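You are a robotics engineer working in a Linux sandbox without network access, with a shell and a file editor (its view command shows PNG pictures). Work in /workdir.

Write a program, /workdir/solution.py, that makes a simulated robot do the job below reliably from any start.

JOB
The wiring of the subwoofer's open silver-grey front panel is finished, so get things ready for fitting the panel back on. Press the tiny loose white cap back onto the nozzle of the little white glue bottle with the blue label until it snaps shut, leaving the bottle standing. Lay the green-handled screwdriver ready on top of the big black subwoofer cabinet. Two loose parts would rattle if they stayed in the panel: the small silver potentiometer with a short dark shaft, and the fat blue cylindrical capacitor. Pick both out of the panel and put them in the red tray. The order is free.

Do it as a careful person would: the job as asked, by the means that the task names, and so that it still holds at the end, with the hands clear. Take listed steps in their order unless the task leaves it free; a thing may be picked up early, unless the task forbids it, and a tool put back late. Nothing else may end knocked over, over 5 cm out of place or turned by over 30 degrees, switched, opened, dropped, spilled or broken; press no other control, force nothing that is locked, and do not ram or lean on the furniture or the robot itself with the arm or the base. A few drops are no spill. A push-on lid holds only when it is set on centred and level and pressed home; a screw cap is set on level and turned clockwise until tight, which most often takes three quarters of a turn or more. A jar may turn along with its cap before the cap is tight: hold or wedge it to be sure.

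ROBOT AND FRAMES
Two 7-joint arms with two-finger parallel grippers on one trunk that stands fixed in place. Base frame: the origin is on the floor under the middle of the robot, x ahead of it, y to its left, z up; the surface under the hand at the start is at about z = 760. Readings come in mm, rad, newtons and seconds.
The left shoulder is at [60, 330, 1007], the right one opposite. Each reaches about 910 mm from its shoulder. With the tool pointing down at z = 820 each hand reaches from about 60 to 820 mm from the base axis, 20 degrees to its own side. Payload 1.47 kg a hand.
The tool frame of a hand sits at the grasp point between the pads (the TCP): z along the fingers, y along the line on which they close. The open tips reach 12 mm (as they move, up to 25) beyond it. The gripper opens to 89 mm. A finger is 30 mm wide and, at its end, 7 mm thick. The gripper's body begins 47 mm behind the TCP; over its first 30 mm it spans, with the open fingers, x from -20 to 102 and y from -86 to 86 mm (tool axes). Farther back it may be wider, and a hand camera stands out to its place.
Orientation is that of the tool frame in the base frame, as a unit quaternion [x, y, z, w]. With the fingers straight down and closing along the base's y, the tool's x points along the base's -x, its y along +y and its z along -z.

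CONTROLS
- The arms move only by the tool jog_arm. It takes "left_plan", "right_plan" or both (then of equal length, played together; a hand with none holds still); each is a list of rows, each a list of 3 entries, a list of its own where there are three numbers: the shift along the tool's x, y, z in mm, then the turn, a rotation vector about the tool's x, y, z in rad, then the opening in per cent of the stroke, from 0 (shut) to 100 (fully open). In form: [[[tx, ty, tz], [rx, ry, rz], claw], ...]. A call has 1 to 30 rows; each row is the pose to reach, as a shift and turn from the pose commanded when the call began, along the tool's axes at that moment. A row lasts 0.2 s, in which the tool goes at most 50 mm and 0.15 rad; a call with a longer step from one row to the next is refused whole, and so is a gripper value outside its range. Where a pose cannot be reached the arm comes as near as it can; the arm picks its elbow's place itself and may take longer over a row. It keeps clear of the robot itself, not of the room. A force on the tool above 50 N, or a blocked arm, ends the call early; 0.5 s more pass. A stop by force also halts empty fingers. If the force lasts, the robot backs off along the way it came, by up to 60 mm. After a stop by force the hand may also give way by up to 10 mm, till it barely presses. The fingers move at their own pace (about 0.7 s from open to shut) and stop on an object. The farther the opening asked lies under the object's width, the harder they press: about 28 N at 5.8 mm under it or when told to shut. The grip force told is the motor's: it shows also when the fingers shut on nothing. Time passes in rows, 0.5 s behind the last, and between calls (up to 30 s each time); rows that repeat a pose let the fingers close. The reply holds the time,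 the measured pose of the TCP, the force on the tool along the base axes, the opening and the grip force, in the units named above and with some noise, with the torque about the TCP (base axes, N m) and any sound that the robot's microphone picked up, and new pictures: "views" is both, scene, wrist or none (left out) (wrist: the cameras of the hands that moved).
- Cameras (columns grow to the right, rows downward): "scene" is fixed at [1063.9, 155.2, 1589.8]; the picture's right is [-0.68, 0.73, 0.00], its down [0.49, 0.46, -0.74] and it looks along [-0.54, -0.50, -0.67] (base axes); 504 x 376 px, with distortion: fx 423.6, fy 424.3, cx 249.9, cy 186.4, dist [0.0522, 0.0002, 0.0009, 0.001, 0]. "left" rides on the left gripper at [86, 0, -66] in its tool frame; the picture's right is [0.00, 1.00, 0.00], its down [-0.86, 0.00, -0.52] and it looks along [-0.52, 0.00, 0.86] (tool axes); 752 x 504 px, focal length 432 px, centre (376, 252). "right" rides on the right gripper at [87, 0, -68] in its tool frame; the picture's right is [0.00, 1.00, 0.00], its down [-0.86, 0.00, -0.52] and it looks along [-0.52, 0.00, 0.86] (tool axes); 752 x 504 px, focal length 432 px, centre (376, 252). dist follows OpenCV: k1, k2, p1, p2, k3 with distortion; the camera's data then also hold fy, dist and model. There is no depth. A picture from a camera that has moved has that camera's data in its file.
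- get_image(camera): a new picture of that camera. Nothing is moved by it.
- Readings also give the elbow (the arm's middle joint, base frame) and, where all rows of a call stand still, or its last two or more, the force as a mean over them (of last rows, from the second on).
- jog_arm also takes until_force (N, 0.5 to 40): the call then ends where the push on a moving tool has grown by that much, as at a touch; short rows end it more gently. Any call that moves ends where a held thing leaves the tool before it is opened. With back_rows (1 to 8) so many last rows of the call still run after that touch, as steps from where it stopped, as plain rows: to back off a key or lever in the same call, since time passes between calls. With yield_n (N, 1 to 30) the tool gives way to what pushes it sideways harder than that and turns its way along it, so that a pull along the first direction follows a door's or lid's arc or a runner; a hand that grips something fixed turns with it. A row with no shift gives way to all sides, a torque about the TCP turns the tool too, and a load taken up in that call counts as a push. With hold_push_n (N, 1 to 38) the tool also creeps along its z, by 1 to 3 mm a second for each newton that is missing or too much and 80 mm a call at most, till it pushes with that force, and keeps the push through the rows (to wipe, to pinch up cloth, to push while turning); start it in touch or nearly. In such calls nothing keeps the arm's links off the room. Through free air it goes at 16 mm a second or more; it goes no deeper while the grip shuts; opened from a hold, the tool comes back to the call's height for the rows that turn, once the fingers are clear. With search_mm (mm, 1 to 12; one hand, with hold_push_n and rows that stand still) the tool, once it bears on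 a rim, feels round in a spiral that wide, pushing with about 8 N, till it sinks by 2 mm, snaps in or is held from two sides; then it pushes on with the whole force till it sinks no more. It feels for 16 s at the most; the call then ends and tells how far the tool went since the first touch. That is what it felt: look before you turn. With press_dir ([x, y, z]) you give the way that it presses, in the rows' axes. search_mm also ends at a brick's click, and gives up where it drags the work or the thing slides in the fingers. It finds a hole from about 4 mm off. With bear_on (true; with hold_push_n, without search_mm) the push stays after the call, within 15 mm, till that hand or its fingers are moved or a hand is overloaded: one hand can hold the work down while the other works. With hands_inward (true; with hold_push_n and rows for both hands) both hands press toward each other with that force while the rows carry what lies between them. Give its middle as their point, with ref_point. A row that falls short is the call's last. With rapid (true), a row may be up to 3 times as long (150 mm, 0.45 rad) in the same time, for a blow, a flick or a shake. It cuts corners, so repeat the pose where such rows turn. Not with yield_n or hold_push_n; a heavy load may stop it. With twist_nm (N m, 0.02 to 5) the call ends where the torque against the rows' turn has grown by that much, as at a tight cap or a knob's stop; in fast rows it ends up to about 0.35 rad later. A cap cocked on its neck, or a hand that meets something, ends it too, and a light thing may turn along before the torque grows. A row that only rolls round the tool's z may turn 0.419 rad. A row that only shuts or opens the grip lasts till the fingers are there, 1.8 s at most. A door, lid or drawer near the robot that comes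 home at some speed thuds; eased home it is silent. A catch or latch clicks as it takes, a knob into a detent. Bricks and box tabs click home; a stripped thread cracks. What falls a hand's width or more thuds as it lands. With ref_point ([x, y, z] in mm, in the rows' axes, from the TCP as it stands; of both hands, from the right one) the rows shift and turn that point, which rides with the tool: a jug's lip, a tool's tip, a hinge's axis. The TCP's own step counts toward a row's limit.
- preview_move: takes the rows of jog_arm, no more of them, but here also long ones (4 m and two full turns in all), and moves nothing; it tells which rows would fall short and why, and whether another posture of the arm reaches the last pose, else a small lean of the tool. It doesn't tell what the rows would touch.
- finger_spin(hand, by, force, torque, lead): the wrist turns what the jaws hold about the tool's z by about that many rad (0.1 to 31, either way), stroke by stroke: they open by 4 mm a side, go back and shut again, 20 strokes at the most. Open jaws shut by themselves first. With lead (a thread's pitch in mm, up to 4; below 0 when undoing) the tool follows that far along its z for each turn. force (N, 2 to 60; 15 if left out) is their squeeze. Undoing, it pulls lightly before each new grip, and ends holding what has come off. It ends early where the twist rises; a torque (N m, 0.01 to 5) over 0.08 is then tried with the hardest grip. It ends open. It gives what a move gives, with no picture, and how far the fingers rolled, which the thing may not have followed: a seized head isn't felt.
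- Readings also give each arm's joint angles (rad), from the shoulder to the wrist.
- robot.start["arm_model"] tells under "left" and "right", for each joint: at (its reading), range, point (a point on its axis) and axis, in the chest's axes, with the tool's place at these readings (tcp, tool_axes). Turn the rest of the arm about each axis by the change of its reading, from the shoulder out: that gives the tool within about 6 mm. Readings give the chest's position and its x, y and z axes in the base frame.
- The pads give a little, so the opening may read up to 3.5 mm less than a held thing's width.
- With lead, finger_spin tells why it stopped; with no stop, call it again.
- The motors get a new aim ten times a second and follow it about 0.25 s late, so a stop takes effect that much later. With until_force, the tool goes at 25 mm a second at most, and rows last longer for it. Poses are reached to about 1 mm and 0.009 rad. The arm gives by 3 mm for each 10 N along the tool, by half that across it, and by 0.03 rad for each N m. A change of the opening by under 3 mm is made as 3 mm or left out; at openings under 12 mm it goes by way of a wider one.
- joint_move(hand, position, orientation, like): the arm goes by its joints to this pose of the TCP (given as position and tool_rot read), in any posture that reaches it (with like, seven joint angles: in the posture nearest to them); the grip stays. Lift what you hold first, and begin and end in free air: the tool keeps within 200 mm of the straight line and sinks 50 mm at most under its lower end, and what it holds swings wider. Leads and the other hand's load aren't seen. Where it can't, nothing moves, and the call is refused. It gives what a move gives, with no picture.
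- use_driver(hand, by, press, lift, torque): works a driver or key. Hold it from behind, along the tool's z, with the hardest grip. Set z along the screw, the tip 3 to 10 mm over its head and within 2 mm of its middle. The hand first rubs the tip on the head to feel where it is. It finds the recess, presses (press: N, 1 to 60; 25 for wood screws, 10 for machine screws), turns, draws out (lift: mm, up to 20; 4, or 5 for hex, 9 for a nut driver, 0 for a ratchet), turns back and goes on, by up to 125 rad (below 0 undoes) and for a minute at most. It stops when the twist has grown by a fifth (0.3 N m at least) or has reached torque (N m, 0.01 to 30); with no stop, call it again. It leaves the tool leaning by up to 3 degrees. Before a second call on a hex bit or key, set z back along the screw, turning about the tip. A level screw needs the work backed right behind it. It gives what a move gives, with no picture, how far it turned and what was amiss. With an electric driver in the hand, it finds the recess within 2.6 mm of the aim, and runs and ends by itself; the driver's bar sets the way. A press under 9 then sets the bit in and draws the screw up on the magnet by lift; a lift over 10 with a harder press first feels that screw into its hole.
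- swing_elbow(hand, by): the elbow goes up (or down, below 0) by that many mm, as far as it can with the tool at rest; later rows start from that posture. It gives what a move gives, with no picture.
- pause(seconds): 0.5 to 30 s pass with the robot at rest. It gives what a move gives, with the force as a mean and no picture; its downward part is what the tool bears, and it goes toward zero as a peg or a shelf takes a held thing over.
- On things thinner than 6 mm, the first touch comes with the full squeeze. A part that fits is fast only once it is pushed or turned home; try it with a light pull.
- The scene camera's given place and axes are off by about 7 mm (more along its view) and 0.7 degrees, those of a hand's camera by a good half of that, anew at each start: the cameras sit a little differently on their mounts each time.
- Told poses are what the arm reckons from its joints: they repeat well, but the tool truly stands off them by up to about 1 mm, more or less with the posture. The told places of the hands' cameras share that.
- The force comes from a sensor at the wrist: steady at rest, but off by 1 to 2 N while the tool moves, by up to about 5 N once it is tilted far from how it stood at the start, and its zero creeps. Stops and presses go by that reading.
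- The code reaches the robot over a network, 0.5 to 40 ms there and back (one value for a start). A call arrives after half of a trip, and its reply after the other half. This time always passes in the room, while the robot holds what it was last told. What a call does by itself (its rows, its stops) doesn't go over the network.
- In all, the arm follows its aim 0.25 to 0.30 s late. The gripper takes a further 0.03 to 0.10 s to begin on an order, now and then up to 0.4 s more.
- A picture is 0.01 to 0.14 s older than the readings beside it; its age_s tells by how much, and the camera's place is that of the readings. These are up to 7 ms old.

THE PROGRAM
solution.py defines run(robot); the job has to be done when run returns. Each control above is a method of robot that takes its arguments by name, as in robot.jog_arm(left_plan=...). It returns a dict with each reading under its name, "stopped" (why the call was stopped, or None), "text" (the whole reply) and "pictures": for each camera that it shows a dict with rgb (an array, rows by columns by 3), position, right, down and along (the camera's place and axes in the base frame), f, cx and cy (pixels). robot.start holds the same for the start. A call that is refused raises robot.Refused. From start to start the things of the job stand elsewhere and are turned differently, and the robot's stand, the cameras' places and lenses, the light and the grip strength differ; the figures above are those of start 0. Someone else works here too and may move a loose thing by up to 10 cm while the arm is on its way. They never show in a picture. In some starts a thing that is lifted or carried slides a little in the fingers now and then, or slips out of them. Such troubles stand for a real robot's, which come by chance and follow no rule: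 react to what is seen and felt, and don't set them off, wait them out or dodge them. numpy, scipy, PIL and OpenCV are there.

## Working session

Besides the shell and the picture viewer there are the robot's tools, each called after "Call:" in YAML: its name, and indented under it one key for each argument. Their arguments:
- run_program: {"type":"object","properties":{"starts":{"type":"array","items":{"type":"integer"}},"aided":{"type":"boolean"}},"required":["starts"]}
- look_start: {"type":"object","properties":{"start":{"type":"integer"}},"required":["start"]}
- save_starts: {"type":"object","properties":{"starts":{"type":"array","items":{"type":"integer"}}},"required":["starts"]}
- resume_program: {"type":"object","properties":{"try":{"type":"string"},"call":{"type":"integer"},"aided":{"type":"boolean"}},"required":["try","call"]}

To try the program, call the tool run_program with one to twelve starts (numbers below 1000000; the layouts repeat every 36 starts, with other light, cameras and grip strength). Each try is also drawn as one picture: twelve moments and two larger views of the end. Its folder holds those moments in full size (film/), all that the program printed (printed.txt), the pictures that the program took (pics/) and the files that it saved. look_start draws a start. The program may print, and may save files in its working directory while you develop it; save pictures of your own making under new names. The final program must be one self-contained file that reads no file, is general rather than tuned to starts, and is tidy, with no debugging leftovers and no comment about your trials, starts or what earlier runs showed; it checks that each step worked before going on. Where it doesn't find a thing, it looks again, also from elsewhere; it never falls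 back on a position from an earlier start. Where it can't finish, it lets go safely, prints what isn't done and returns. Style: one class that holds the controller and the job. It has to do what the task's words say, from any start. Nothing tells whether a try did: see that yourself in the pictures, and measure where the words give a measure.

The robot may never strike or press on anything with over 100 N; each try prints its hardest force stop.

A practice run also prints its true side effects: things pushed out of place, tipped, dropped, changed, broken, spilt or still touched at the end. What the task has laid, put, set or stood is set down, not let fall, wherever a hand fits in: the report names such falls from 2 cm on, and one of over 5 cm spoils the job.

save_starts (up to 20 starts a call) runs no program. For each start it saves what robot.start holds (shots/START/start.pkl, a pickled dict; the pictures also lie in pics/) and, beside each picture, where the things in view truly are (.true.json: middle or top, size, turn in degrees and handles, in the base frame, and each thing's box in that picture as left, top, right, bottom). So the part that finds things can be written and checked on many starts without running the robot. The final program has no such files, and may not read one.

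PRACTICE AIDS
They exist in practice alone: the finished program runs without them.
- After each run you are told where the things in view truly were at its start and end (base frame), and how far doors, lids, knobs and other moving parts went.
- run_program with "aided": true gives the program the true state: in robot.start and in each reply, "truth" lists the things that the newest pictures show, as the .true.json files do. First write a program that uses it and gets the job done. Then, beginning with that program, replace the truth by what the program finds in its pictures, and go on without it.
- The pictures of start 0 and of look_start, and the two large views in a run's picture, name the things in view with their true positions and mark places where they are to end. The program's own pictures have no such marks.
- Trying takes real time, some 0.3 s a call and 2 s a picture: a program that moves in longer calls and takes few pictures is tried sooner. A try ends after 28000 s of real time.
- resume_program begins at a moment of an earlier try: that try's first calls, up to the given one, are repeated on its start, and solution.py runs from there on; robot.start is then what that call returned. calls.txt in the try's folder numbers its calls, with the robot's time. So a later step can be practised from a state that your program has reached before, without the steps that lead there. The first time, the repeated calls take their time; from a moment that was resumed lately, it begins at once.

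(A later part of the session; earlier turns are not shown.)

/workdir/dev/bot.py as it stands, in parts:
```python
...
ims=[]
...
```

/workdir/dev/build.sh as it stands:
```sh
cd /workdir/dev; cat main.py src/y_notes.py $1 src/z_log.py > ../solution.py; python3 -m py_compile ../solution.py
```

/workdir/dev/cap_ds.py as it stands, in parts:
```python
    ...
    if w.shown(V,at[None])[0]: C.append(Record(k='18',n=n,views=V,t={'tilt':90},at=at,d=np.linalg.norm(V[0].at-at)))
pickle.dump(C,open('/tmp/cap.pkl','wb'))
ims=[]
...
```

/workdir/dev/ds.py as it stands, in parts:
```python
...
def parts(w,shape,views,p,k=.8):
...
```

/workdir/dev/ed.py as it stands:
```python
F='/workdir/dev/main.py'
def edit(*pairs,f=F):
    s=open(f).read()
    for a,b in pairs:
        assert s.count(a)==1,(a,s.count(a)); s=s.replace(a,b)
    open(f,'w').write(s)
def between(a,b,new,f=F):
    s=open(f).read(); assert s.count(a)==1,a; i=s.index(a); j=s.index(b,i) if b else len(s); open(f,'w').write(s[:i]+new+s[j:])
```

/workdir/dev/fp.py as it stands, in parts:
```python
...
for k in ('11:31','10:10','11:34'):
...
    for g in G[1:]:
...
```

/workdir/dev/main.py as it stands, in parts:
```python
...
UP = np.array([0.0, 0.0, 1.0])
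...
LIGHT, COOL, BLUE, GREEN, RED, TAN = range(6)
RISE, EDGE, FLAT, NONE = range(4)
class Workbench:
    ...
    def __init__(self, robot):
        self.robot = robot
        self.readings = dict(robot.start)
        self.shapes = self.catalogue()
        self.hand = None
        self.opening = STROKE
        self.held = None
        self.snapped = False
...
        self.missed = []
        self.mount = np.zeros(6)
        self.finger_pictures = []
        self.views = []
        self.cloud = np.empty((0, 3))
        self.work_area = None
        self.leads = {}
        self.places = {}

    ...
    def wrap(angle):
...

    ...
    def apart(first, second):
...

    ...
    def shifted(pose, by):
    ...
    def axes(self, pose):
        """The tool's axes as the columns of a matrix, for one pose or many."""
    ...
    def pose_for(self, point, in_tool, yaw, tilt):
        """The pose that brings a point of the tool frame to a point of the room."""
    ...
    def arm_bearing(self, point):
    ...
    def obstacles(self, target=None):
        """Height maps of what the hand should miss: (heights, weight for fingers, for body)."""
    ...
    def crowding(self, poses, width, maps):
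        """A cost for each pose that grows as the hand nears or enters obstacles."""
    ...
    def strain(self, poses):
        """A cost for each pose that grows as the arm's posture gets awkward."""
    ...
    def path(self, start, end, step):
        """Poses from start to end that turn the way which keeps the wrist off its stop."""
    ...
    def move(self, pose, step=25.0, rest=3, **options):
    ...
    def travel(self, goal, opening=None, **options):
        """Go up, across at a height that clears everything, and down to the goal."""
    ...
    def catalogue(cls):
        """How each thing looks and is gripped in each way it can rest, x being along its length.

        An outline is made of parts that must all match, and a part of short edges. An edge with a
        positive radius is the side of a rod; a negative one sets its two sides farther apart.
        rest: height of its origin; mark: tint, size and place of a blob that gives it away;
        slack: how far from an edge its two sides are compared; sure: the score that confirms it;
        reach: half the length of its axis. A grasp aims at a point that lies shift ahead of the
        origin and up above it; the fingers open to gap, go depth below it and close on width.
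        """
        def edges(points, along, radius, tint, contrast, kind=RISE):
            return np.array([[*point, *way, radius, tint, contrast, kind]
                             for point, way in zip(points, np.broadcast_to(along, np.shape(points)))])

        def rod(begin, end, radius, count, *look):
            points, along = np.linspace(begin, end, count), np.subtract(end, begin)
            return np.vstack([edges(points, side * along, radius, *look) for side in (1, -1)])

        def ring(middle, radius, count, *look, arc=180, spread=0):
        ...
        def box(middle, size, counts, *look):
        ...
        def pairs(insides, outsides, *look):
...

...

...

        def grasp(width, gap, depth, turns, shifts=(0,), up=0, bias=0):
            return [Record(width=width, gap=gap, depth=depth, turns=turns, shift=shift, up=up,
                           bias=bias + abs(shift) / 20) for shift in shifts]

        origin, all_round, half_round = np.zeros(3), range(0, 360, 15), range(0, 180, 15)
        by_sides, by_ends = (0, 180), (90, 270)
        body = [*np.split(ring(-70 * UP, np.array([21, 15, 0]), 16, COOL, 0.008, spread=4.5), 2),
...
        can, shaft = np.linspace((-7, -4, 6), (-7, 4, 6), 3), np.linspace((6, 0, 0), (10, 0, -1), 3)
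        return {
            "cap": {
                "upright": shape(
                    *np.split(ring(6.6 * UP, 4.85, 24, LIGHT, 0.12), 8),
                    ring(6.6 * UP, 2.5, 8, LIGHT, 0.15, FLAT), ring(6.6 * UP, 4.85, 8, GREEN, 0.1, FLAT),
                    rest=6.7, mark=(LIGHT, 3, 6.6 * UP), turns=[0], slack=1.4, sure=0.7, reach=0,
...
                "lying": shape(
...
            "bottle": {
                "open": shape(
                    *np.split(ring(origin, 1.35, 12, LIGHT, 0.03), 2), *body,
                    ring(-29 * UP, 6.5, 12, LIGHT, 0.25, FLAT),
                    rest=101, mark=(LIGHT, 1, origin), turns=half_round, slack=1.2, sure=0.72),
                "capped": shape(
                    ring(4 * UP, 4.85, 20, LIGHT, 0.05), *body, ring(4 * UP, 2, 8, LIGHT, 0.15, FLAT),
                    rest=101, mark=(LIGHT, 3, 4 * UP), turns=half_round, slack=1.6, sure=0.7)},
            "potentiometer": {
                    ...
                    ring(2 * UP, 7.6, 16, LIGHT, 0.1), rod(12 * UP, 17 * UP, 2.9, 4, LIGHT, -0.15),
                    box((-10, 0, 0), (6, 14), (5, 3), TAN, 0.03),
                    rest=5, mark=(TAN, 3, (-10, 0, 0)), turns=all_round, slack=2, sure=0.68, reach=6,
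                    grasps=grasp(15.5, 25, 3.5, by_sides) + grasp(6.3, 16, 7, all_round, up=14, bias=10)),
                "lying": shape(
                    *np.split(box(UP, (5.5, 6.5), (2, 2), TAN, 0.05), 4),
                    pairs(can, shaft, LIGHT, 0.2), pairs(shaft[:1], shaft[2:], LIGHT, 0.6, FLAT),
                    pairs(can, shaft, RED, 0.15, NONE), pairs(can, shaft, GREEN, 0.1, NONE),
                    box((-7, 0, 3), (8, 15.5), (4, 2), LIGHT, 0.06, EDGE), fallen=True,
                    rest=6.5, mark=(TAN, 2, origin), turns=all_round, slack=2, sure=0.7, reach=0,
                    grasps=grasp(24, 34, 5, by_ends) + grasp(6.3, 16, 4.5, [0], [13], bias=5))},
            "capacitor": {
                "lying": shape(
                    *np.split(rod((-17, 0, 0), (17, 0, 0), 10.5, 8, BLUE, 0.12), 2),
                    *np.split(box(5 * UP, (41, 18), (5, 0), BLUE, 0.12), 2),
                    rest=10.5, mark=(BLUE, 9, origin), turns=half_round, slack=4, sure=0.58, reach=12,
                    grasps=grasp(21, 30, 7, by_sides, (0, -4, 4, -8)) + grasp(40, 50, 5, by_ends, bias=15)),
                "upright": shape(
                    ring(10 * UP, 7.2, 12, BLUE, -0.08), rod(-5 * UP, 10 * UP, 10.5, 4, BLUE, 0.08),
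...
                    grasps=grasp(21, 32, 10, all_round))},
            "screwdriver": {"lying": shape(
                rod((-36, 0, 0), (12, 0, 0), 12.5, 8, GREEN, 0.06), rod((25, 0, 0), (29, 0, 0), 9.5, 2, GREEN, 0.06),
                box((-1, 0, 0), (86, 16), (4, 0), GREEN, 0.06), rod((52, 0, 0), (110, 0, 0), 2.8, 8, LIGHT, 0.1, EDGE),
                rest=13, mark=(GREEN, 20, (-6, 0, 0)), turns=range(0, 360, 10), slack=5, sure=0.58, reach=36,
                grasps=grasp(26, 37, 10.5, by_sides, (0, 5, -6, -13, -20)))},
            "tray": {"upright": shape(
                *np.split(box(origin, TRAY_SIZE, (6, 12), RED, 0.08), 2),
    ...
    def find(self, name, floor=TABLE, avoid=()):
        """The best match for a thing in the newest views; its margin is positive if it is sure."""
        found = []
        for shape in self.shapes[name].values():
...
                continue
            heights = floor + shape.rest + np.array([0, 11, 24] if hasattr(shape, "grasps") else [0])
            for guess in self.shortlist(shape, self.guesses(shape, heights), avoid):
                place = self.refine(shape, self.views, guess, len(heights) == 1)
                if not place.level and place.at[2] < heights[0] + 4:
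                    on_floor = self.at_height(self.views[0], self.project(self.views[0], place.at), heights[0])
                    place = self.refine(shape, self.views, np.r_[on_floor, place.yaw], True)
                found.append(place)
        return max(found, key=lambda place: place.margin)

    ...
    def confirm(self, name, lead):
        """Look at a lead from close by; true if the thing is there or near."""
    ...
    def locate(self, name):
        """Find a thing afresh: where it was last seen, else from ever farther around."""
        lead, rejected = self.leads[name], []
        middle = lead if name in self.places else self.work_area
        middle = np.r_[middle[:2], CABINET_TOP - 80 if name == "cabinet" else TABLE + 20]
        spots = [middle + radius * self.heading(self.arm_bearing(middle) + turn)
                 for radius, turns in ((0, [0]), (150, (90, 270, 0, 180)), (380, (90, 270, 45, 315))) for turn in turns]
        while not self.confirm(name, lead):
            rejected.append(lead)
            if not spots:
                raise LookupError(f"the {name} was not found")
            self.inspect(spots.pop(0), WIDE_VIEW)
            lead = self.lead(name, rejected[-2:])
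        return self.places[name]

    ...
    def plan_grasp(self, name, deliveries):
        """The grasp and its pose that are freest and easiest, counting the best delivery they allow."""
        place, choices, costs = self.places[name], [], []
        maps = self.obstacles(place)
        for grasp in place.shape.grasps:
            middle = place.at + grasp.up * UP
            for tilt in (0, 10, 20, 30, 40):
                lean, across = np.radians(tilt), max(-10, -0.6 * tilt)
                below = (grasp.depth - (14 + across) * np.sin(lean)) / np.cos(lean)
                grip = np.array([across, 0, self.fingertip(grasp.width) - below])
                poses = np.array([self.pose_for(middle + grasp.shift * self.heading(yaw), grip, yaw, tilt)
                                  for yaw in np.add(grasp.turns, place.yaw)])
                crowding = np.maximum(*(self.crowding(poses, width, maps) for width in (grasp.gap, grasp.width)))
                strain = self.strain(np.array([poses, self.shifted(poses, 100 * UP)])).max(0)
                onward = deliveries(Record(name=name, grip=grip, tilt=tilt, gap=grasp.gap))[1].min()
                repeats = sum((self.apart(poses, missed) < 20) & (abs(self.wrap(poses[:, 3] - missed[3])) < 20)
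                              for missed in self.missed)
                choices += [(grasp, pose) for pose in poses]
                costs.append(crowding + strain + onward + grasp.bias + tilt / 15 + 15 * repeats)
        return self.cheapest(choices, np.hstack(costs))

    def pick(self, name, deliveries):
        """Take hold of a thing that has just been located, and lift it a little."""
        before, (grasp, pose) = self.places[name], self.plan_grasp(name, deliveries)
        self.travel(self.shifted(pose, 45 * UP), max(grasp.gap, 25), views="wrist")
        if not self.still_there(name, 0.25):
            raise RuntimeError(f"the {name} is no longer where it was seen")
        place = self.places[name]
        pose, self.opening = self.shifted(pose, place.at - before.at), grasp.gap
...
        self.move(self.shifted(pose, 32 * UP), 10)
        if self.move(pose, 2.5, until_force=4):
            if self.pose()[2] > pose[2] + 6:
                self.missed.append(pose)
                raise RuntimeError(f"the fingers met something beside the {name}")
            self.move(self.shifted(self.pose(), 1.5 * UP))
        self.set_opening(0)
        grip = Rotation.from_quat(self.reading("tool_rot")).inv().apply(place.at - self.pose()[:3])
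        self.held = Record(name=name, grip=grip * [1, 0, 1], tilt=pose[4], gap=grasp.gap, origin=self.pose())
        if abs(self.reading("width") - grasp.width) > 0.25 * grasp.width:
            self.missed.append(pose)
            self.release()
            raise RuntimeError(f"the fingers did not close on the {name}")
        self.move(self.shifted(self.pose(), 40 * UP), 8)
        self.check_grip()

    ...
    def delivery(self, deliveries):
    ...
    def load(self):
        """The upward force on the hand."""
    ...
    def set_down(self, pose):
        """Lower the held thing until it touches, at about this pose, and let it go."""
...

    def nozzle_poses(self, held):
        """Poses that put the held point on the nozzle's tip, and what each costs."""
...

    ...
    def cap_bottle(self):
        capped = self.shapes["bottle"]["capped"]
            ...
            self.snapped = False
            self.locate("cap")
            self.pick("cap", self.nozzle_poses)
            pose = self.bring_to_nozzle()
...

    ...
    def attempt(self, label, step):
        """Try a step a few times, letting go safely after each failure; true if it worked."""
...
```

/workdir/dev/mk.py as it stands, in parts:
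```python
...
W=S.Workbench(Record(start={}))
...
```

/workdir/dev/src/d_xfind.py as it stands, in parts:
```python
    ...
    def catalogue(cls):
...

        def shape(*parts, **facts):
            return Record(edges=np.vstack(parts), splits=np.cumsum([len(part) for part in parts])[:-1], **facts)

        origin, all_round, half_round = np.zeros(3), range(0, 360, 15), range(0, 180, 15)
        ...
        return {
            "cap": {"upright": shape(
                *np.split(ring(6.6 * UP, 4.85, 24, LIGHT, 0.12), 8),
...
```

View /workdir/dev/v.png

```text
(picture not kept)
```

```bash
cd /workdir/dev; cat > /tmp/e.py <<'E'
import sys; sys.path.insert(0,'/workdir/dev')
from ed import *
between('''            "cap": {"upright": shape(''','''            "bottle": {''','''            "cap": {
                "upright": shape(
                    *np.split(ring(6.6 * UP, 4.85, 24, LIGHT, 0.12), 8),
                    ring(6.6 * UP, 2.5, 8, LIGHT, 0.15, FLAT), ring(6.6 * UP, 4.85, 8, GREEN, 0.1, FLAT),
                    rest=6.7, mark=(LIGHT, 3, 6.6 * UP), turns=[0], slack=1.4, sure=0.7, reach=0,
                    grasps=grasp(9.7, 16, 5, all_round) + grasp(9.7, 16, 5, all_round, [-7], bias=40)),
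                "lying": shape(
                    *np.split(rod((-5, 0, 0), (5, 0, 0), 4.6, 5, LIGHT, 0.08), 2),
                    *np.split(box(2 * UP, (13.4, 8), (4, 0), LIGHT, 0.08), 2),
                    pairs(*np.array([np.linspace((x, -2, 4), (x, 2, 4), 3) for x in (-4, 4)]), LIGHT, 0.25, FLAT),
                    colourless(2 * UP, 3, 0.03), fallen=True,
                    rest=4.85, mark=(LIGHT, 3, 3 * UP), turns=half_round, slack=1.8, sure=0.72, reach=3,
                    grasps=grasp(9.7, 17, 3.3, by_sides, [10]) + grasp(9.7, 17, 3.3, by_sides)
                    + grasp(13.4, 21, 3.3, by_ends)),
                "inverted": shape(
                    *np.split(ring(6.6 * UP, 4.85, 24, LIGHT, 0.08), 4),
                    *np.split(ring(6.6 * UP, 2.8, 8, LIGHT, -0.05), 2), colourless(6.6 * UP, 3, 0.03), fallen=True,
                    rest=6.7, mark=(LIGHT, 3, 6.6 * UP), turns=[0], slack=1.2, sure=0.7, reach=0,
                    grasps=grasp(9.7, 17, 3, all_round, (10, 0)))},
''')
edit(('''                np.vstack([ring(-70 * UP, 5, 4, tint, 0.12, NONE) for tint in (BLUE, GREEN)])]''','''                colourless(-70 * UP, 5, 0.08)]'''),
('''        def shape(*parts, **facts):
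            return Record(edges=np.vstack(parts), splits=np.cumsum([len(part) for part in parts])[:-1], **facts)
''','''        def colourless(middle, radius, contrast):
            return np.vstack([ring(middle, radius, 4, tint, contrast, NONE) for tint in (BLUE, GREEN, RED)])

        def shape(*parts, fallen=False, **facts):
            splits = np.cumsum([len(part) for part in parts])[:-1]
            return Record(edges=np.vstack(parts), splits=splits, fallen=fallen, **facts)
'''),
('LIGHT, 0.06, EDGE),\n','LIGHT, 0.06, EDGE), fallen=True,\n'),
('rest=30, mark=(BLUE, 9, origin), turns=[0], slack=2.5, sure=0.52, reach=0,','rest=30, mark=(BLUE, 9, origin), turns=[0], slack=2.5, sure=0.52, reach=0, fallen=True,'),
('''        for shape in self.shapes[name].values():
            heights =''','''        for shape in self.shapes[name].values():
            if shape.fallen and name not in self.touched:
                continue
            heights ='''),
('''        self.missed = []
''','''        self.touched = set()
        self.missed = []
'''),
('''        self.move(self.shifted(pose, 32 * UP), 10)
''','''        self.touched.add(name)
        self.move(self.shifted(pose, 32 * UP), 10)
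'''))
E
python3 /tmp/e.py; echo 'W.touched=set(NAMES)' >> mk.py; sed -i 's/w,G=groups(k,200)/w,G=groups(k,200); w.touched=set(NAMES)/' fp.py; cat > cap1.py <<'E'
from mk import *
C=pickle.load(open('/tmp/cap.pkl','rb')); names={id(v):k for k,v in W.shapes['cap'].items()}
for k in dict.fromkeys(c.k for c in C):
    cs=sorted((c for c in C if c.k==k),key=lambda c:c.d); o=[]
    for c in (cs[0],[c for c in cs if c.d>400][0]):
        W.views=c.views; p=W.find('cap'); o.append('%.0f %s %.2f e%.0f %s'%(c.d,names[id(p.shape)],p.margin,np.linalg.norm(p.at-c.at),parts(W,p.shape,c.views,p)))
    print(k,*o,sep=' | ')
E
python3 cap1.py; python3 fp.py cap.lying cap.inverted; python3 bot.py | sed -n '1p;3p;6p'; python3 fp.py cap.lying cap.inverted >/dev/null
```

```text
14:1 | 262 lying 0.17 e0 [88 87 88 88 95 92] | 455 lying 0.13 e1 [83 84 81 85 88 95]
14:4 | 257 lying 0.12 e0 [85 86 90 87 84 80] | 441 lying 0.10 e2 [84 82 87 82 79 84]
15:7 | 275 lying -0.09 e172 [76 74 63 61 60 58] | 457 lying 0.01 e1 [77 81 85 84 65 76]
15:9 | 263 lying 0.13 e1 [86 89 89 85 81 87] | 449 lying 0.12 e2 [84 87 87 81 82 90]
18 | 275 lying -0.06 e1 [54 83 81 81 54 91] | 454 lying -0.03 e315 [91 78 78 63 58 85]
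cap.lying 0.08 [79 73 74 90 92 91] 0.05 [72 85 81 75 79 87] 0.05 [71 77 79 73 91 89] 0.03 [70 78 79 72 84 85] 0.03 [68 75 76 69 93 92] 0.02 [83 75 70 70 76 87]
cap.inverted -0.21 [89 73 35 38 44 38 87] -0.21 [44 55 65 70 76 45 36] -0.22 [88 80 30 47 43 37 88] -0.23 [85 66 24 80 48 43 87] -0.23 [88 74 32 63 28 41 85] -0.24 [33 32 88 60 37 44 86]
(3, 'open', 'open') 76 med 0.09 err 0.65/1.8 | 0.08 [86 87 75 79 93 76] 0.08 [86 89 75 81 96 73] 0.08 [86 89 76 84 94 73] 0.08 [87 86 79 79 93 74]
(1, 'open', 'open') 55 med 0.09 err 0.72/3.9 | -0.07 [74 92 63 57 91 53] -0.07 [83 53 65 78 90 66] -0.05 [80 84 58 73 94 56] -0.04 [90 76 79 60 90 56]
(3, 'capped', 'capped') 43 med 0.13 err 0.72/1.9 | 0.08 [76 70 80 90 96] 0.11 [81 74 80 91 96] 0.11 [83 75 81 89 88] 0.12 [78 76 80 95 96]
```

View /workdir/dev/v.png

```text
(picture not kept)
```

```bash
cd /workdir/dev; cat > /tmp/e.py <<'E'
import sys; sys.path.insert(0,'/workdir/dev')
from ed import *
edit(('slack=1.8, sure=0.72, reach=3','slack=1.8, sure=0.77, reach=3'),
('''grasp(9.7, 17, 3.3, by_sides, [10]) + grasp(9.7, 17, 3.3, by_sides)
''','''grasp(9.7, 17, 3.3, [0], [10], tilts=[0]) + grasp(9.7, 17, 3.3, by_sides)
'''),
('grasps=grasp(9.7, 17, 3, all_round, (10, 0)))','grasps=grasp(9.7, 17, 3, all_round, [10], tilts=[0]) + grasp(9.7, 17, 5, all_round))'),
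('grasp(6.3, 16, 4.5, [0], [13], bias=5)','grasp(6.3, 16, 4.5, [0], [13], tilts=[0], bias=5)'),
('''shifts=(0,), up=0, bias=0):
            return [Record(width=width, gap=gap, depth=depth, turns=turns, shift=shift, up=up,
''','''shifts=(0,), up=0, tilts=(0, 10, 20, 30, 40), bias=0):
            return [Record(width=width, gap=gap, depth=depth, turns=turns, shift=shift, up=up, tilts=tilts,
'''),
('''            for tilt in (0, 10, 20, 30, 40):
''','''            for tilt in grasp.tilts:
'''),
('''                onward = deliveries(Record(name=name, grip=grip, tilt=tilt, gap=grasp.gap))[1].min()
''','''                grip = (place.at - poses[0, :3]) @ self.axes(poses[0])
                onward = deliveries(Record(name=name, grip=grip, tilt=tilt, gap=grasp.gap))[1].min()
'''),
('''                found.append(place)
''','''                if shape.fallen:
                    place.margin -= max(self.apart(place.at, self.leads[name]) - 200, 0) / 1000
                found.append(place)
'''),
('rejected[-2:]','rejected[-3:]'),
('''        self.snapped = False
        self.touched''','''        self.snapped = False
        self.cap_home = None
        self.touched'''),
('''    def nozzle_poses(self, held):''','''    def home_poses(self, held):
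        """Poses that set the cap down where it first stood, with room to take it again.

        A cap held at the edge of upright fingers is set down leaning, which tips it over by a quarter.
        """
        tips_over, turns = held.tilt < 5 and held.grip[0] < -5, np.arange(-120, 121, 15)
        holds = (held.grip, 65 if tips_over else held.tilt), ((-10, 0, 21), 0)
        poses = np.array([[self.pose_for(self.cap_home, grip, yaw, tilt)
                           for yaw in self.arm_bearing(self.cap_home) + turns] for grip, tilt in holds])
        cost = self.strain(poses) + self.crowding(poses, held.gap, self.obstacles(self.places["cap"]))
        return poses[0], cost.sum(0) + abs(turns) / 90 + 60 * (not tips_over)

    def stand_cap(self):
        """Find the cap and, if it has fallen over, keep tipping it the same way until it stands."""
        cap = self.locate("cap")
        if self.cap_home is None:
            self.cap_home = cap.at
        ahead = self.arm_bearing(cap.at)
        for _ in range(6):
            if not cap.shape.fallen:
                return
            cap.yaw += 180 * (abs(self.wrap(cap.yaw - ahead)) > 90)
            self.pick("cap", self.home_poses)
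            pose = self.delivery(self.home_poses)
            self.travel(self.shifted(pose, 25 * UP))
            self.set_down(pose)
            cap, ahead = self.locate("cap"), pose[3]
        raise RuntimeError("the cap could not be stood up")

    def nozzle_poses(self, held):'''),
('''            self.locate("cap")
            self.pick("cap", self.nozzle_poses)''','''            self.stand_cap()
            self.pick("cap", self.nozzle_poses)'''),
('''        reach: half the length of its axis. A grasp aims at a point that lies shift ahead of the
        origin and up above it; the fingers open to gap, go depth below it and close on width.
''','''        reach: half the length of its axis; fallen: only expected once the thing has been handled.
        A grasp aims at a point that lies shift ahead of the origin and up above it; the fingers
        open to gap, go depth below it and close on width.
'''))
E
python3 /tmp/e.py; cat > src/x_roll.py <<'E'


class Bench(Bench):
    def work(self):
        self.attempt('survey',self.survey); self.locate('bottle'); self.stand_cap()
        up=self.shapes['cap']['upright']; g=up.grasps; up.grasps=self.shapes['cap']['inverted'].grasps
        self.pick('cap',self.home_poses); up.grasps=g; pose=self.delivery(self.home_poses)
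        self.travel(self.shifted(pose,25*UP)); self.set_down(pose)
        print('done',self.attempt('cap',self.cap_bottle))
    def locate(self,name):
        if name=='cap' and 'cap' in self.touched:
            ok=self.confirm(name,self.leads[name]); t=self.robot.T['glue cap']; print(self.robot.n,t['centre'],t['tilt'],self.notes[-1][-1],'%.2f'%self.notes[-1][-2])
            if not ok: raise LookupError('lost')
            return self.places[name]
        return super().locate(name)
E
sh build.sh src/x_roll.py
```

```text
(no output)
```

Call:
run_program:
  starts: [0,1,5]
  aided: true

```text
start 0: the program ran to its end; ended at 176 s after 73 calls; force stops 0; side effects: none; picture: runs/020_start0/film.png
truly, at the start (base frame, mm): instant glue bottle middle [559.0, -505.0, 811.0], turned 118.0 degrees; green screwdriver middle [500.0, -495.0, 774.0], turned -90.0 degrees; subwoofer cabinet middle [823.0, -276.0, 880.0], turned -78.0 degrees; loose potentiometer middle [556.0, -276.0, 783.0], turned -90.0 degrees; red scrap tray top [520.0, 20.0, 763.0], turned -90.0 degrees; blue capacitor middle [544.0, -357.0, 784.0], turned 0.0 degrees; glue cap middle [460.0, -470.0, 766.0], turned -90.0 degrees; red test probe middle [443.0, -531.0, 766.0], turned 90.0 degrees; black test probe middle [458.0, -536.0, 766.0], turned 90.0 degrees; red solder spool middle [542.0, -78.0, 800.0], turned 110.0 degrees; lilac signal wire middle [577.0, -366.0, 796.0]; lilac signal wire middle [582.0, -367.0, 796.0]; lilac signal wire middle [586.0, -368.0, 797.0]; red scrap tray middle [520.0, 20.0, 772.0], turned -90.0 degrees; lilac wire middle [597.0, -334.0, 792.0]
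truly, at the end (base frame, mm): instant glue bottle middle [559.0, -505.0, 811.0], turned 118.0 degrees; green screwdriver middle [500.0, -495.0, 774.0], turned -90.0 degrees; subwoofer cabinet middle [823.0, -276.0, 880.0], turned -78.0 degrees; loose potentiometer middle [556.0, -276.0, 783.0], turned -90.0 degrees; red scrap tray top [520.0, 20.0, 763.0], turned -90.0 degrees; blue capacitor middle [544.0, -357.0, 784.0], turned 0.0 degrees; black test probe middle [458.0, -536.0, 766.0], turned 90.0 degrees; glue cap middle [458.0, -472.0, 766.0], turned 64.0 degrees; red test probe middle [443.0, -531.0, 766.0], turned 90.0 degrees; red test lead middle [527.0, -616.0, 755.0]; black test lead middle [522.0, -621.0, 754.0]; lilac signal wire middle [577.0, -366.0, 796.0]; lilac signal wire middle [582.0, -367.0, 796.0]; lilac signal wire middle [586.0, -368.0, 797.0]; spare player module middle [654.0, -483.0, 769.0], turned -55.0 degrees; pink pencil middle [569.0, -658.0, 764.0], turned 176.0 degrees
truly, parts that move: black pincers handle turns from -4 (shut) to 22 (open) degrees: 0 at the start, 0 to 0 on the way, 0 at the end; wire stripper handle turns from -62 (shut) to 4 (open) degrees: 0 at the start, 0 to 0 on the way, 0 at the end; multimeter dial turns from -50 (shut) to 50 (open) degrees: -0 at the start, -0 to -0 on the way, -0 at the end
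52 [460.0, -470.0, 765.0] 90 lying 0.03
73 [458.0, -472.0, 766.0] 180 lying -0.08
cap: lost
done False

start 1: the program ran to its end; ended at 68 s after 29 calls; force stops 0; side effects: glue/cap is still touched; picture: runs/020_start1/film.png
truly, at the start (base frame, mm): instant glue bottle middle [793.0, 65.0, 811.0], turned 138.0 degrees; green screwdriver middle [739.0, 39.0, 774.0], turned -45.0 degrees; subwoofer cabinet middle [812.0, 422.0, 880.0], turned -32.0 degrees; loose potentiometer middle [624.0, 234.0, 783.0], turned -45.0 degrees; red scrap tray top [389.0, 417.0, 763.0], turned -45.0 degrees; blue capacitor middle [672.0, 168.0, 784.0], turned 45.0 degrees; red solder spool middle [474.0, 364.0, 800.0], turned 155.0 degrees
truly, at the end (base frame, mm): instant glue bottle middle [793.0, 65.0, 811.0], turned 138.0 degrees; green screwdriver middle [739.0, 39.0, 774.0], turned -45.0 degrees; subwoofer cabinet middle [812.0, 422.0, 880.0], turned -32.0 degrees; loose potentiometer middle [624.0, 234.0, 783.0], turned -45.0 degrees; red scrap tray top [389.0, 417.0, 763.0], turned -45.0 degrees; blue capacitor middle [672.0, 168.0, 784.0], turned 45.0 degrees; glue cap middle [687.0, 31.0, 885.0], turned -51.0 degrees; red test probe middle [724.0, -27.0, 766.0], turned 135.0 degrees; black test probe middle [738.0, -19.0, 766.0], turned 135.0 degrees; silver front panel middle [656.0, 208.0, 785.0], turned -60.0 degrees; red test lead middle [843.0, -27.0, 755.0]; black test lead middle [844.0, -34.0, 754.0]; cross-head screwdriver middle [902.0, 4.0, 776.0], turned -103.0 degrees; pink pencil middle [903.0, -27.0, 764.0], turned -139.0 degrees; black pincers middle [940.0, -62.0, 764.0], turned 21.0 degrees; black pincers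 handle middle [955.0, -57.0, 764.0], turned to 0.0 degrees (shut -4.0, open 22.0)
truly, parts that move: black pincers handle turns from -4 (shut) to 22 (open) degrees: 0 at the start, 0 to 0 on the way, 0 at the end
Traceback (most recent call last):
  File "solution.py", line 1117, in run
    try: w.work()
         ~~~~~~^^
  File "solution.py", line 1088, in work
    self.travel(self.shifted(pose,25*UP)); self.set_down(pose)
                                           ~~~~~~~~~~~~~^^^^^^
  File "solution.py", line 838, in set_down
    touched = self.move(self.shifted(pose, -14 * UP), 1.6, until_force=2.5)
  File "solution.py", line 250, in move
    return self.follow(np.vstack([self.path(self.pose(), pose, step)] + [pose] * rest), **options)
           ~~~~~~~~~~~^^^^^^^^^^^^^^^^^^^^^^^^^^^^^^^^^^^^^^^^^^^^^^^^^^^^^^^^^^^^^^^^^^^^^^^^^^^^
  File "solution.py", line 241, in follow
    self.take(self.robot.jog_arm(**{f"{self.hand}_plan": rows}, **options))
              ~~~~~~~~~~~~~~~~~~^^^^^^^^^^^^^^^^^^^^^^^^^^^^^^^^^^^^^^^^^^
  File "solution.py", line 1113, in f
    r=getattr(s.r,name)(**k); s.note(name,k,r); return r
Refused: row 1 steps farther than a row can; nothing moved

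start 5: the program ran to its end; ended at 326 s after 126 calls; force stops 1, the hardest at 75 N; side effects: none; picture: runs/020_start5/film.png
truly, at the start (base frame, mm): instant glue bottle middle [427.0, -474.0, 811.0], turned 54.0 degrees; green screwdriver middle [350.0, -495.0, 774.0], turned -90.0 degrees; subwoofer cabinet middle [673.0, -276.0, 880.0], turned -78.0 degrees; loose potentiometer middle [406.0, -276.0, 783.0], turned -90.0 degrees; red scrap tray top [370.0, 20.0, 763.0], turned -90.0 degrees; blue capacitor middle [394.0, -357.0, 784.0], turned 0.0 degrees; red solder spool middle [392.0, -78.0, 800.0], turned 110.0 degrees; lilac signal wire middle [427.0, -366.0, 796.0]; ribbon cable wire middle [511.0, -275.0, 833.0]; ribbon cable wire middle [507.0, -269.0, 831.0]; lilac signal wire middle [432.0, -367.0, 796.0]; ribbon cable wire middle [510.0, -273.0, 832.0]; ribbon cable wire middle [509.0, -271.0, 831.0]; lilac signal wire middle [436.0, -368.0, 797.0]
truly, at the end (base frame, mm): instant glue bottle middle [426.0, -474.0, 811.0], turned 54.0 degrees; green screwdriver middle [368.0, -495.0, 772.0], turned -85.0 degrees; subwoofer cabinet middle [673.0, -276.0, 880.0], turned -78.0 degrees; loose potentiometer middle [406.0, -276.0, 783.0], turned -90.0 degrees; red scrap tray top [370.0, 20.0, 763.0], turned -90.0 degrees; blue capacitor middle [394.0, -357.0, 784.0], turned 0.0 degrees; glue cap middle [426.0, -474.0, 858.0], turned 9.0 degrees; black test probe middle [307.0, -536.0, 766.0], turned 88.0 degrees; red test probe middle [292.0, -531.0, 766.0], turned 87.0 degrees; spare player module middle [504.0, -483.0, 769.0], turned -55.0 degrees; red test lead middle [377.0, -616.0, 755.0]; cross-head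 screwdriver middle [440.0, -635.0, 776.0], turned -148.0 degrees; black test lead middle [371.0, -622.0, 753.0]; lilac signal wire middle [436.0, -368.0, 797.0]; pink rubber band middle [505.0, -568.0, 761.0], turned -142.0 degrees; lilac signal wire middle [432.0, -367.0, 796.0]
42 [310.0, -470.0, 765.0] 90 lying 0.08
cap: the fingers did not close on the cap
59 [332.0, -475.0, 765.0] 89 lying 0.07
cap: the fingers met something beside the cap
72 [332.0, -475.0, 765.0] 89 lying 0.07
cap: the fingers met something beside the cap
85 [332.0, -475.0, 765.0] 89 lying 0.07
103 [308.0, -475.0, 766.0] 0 upright 0.13
done True
```

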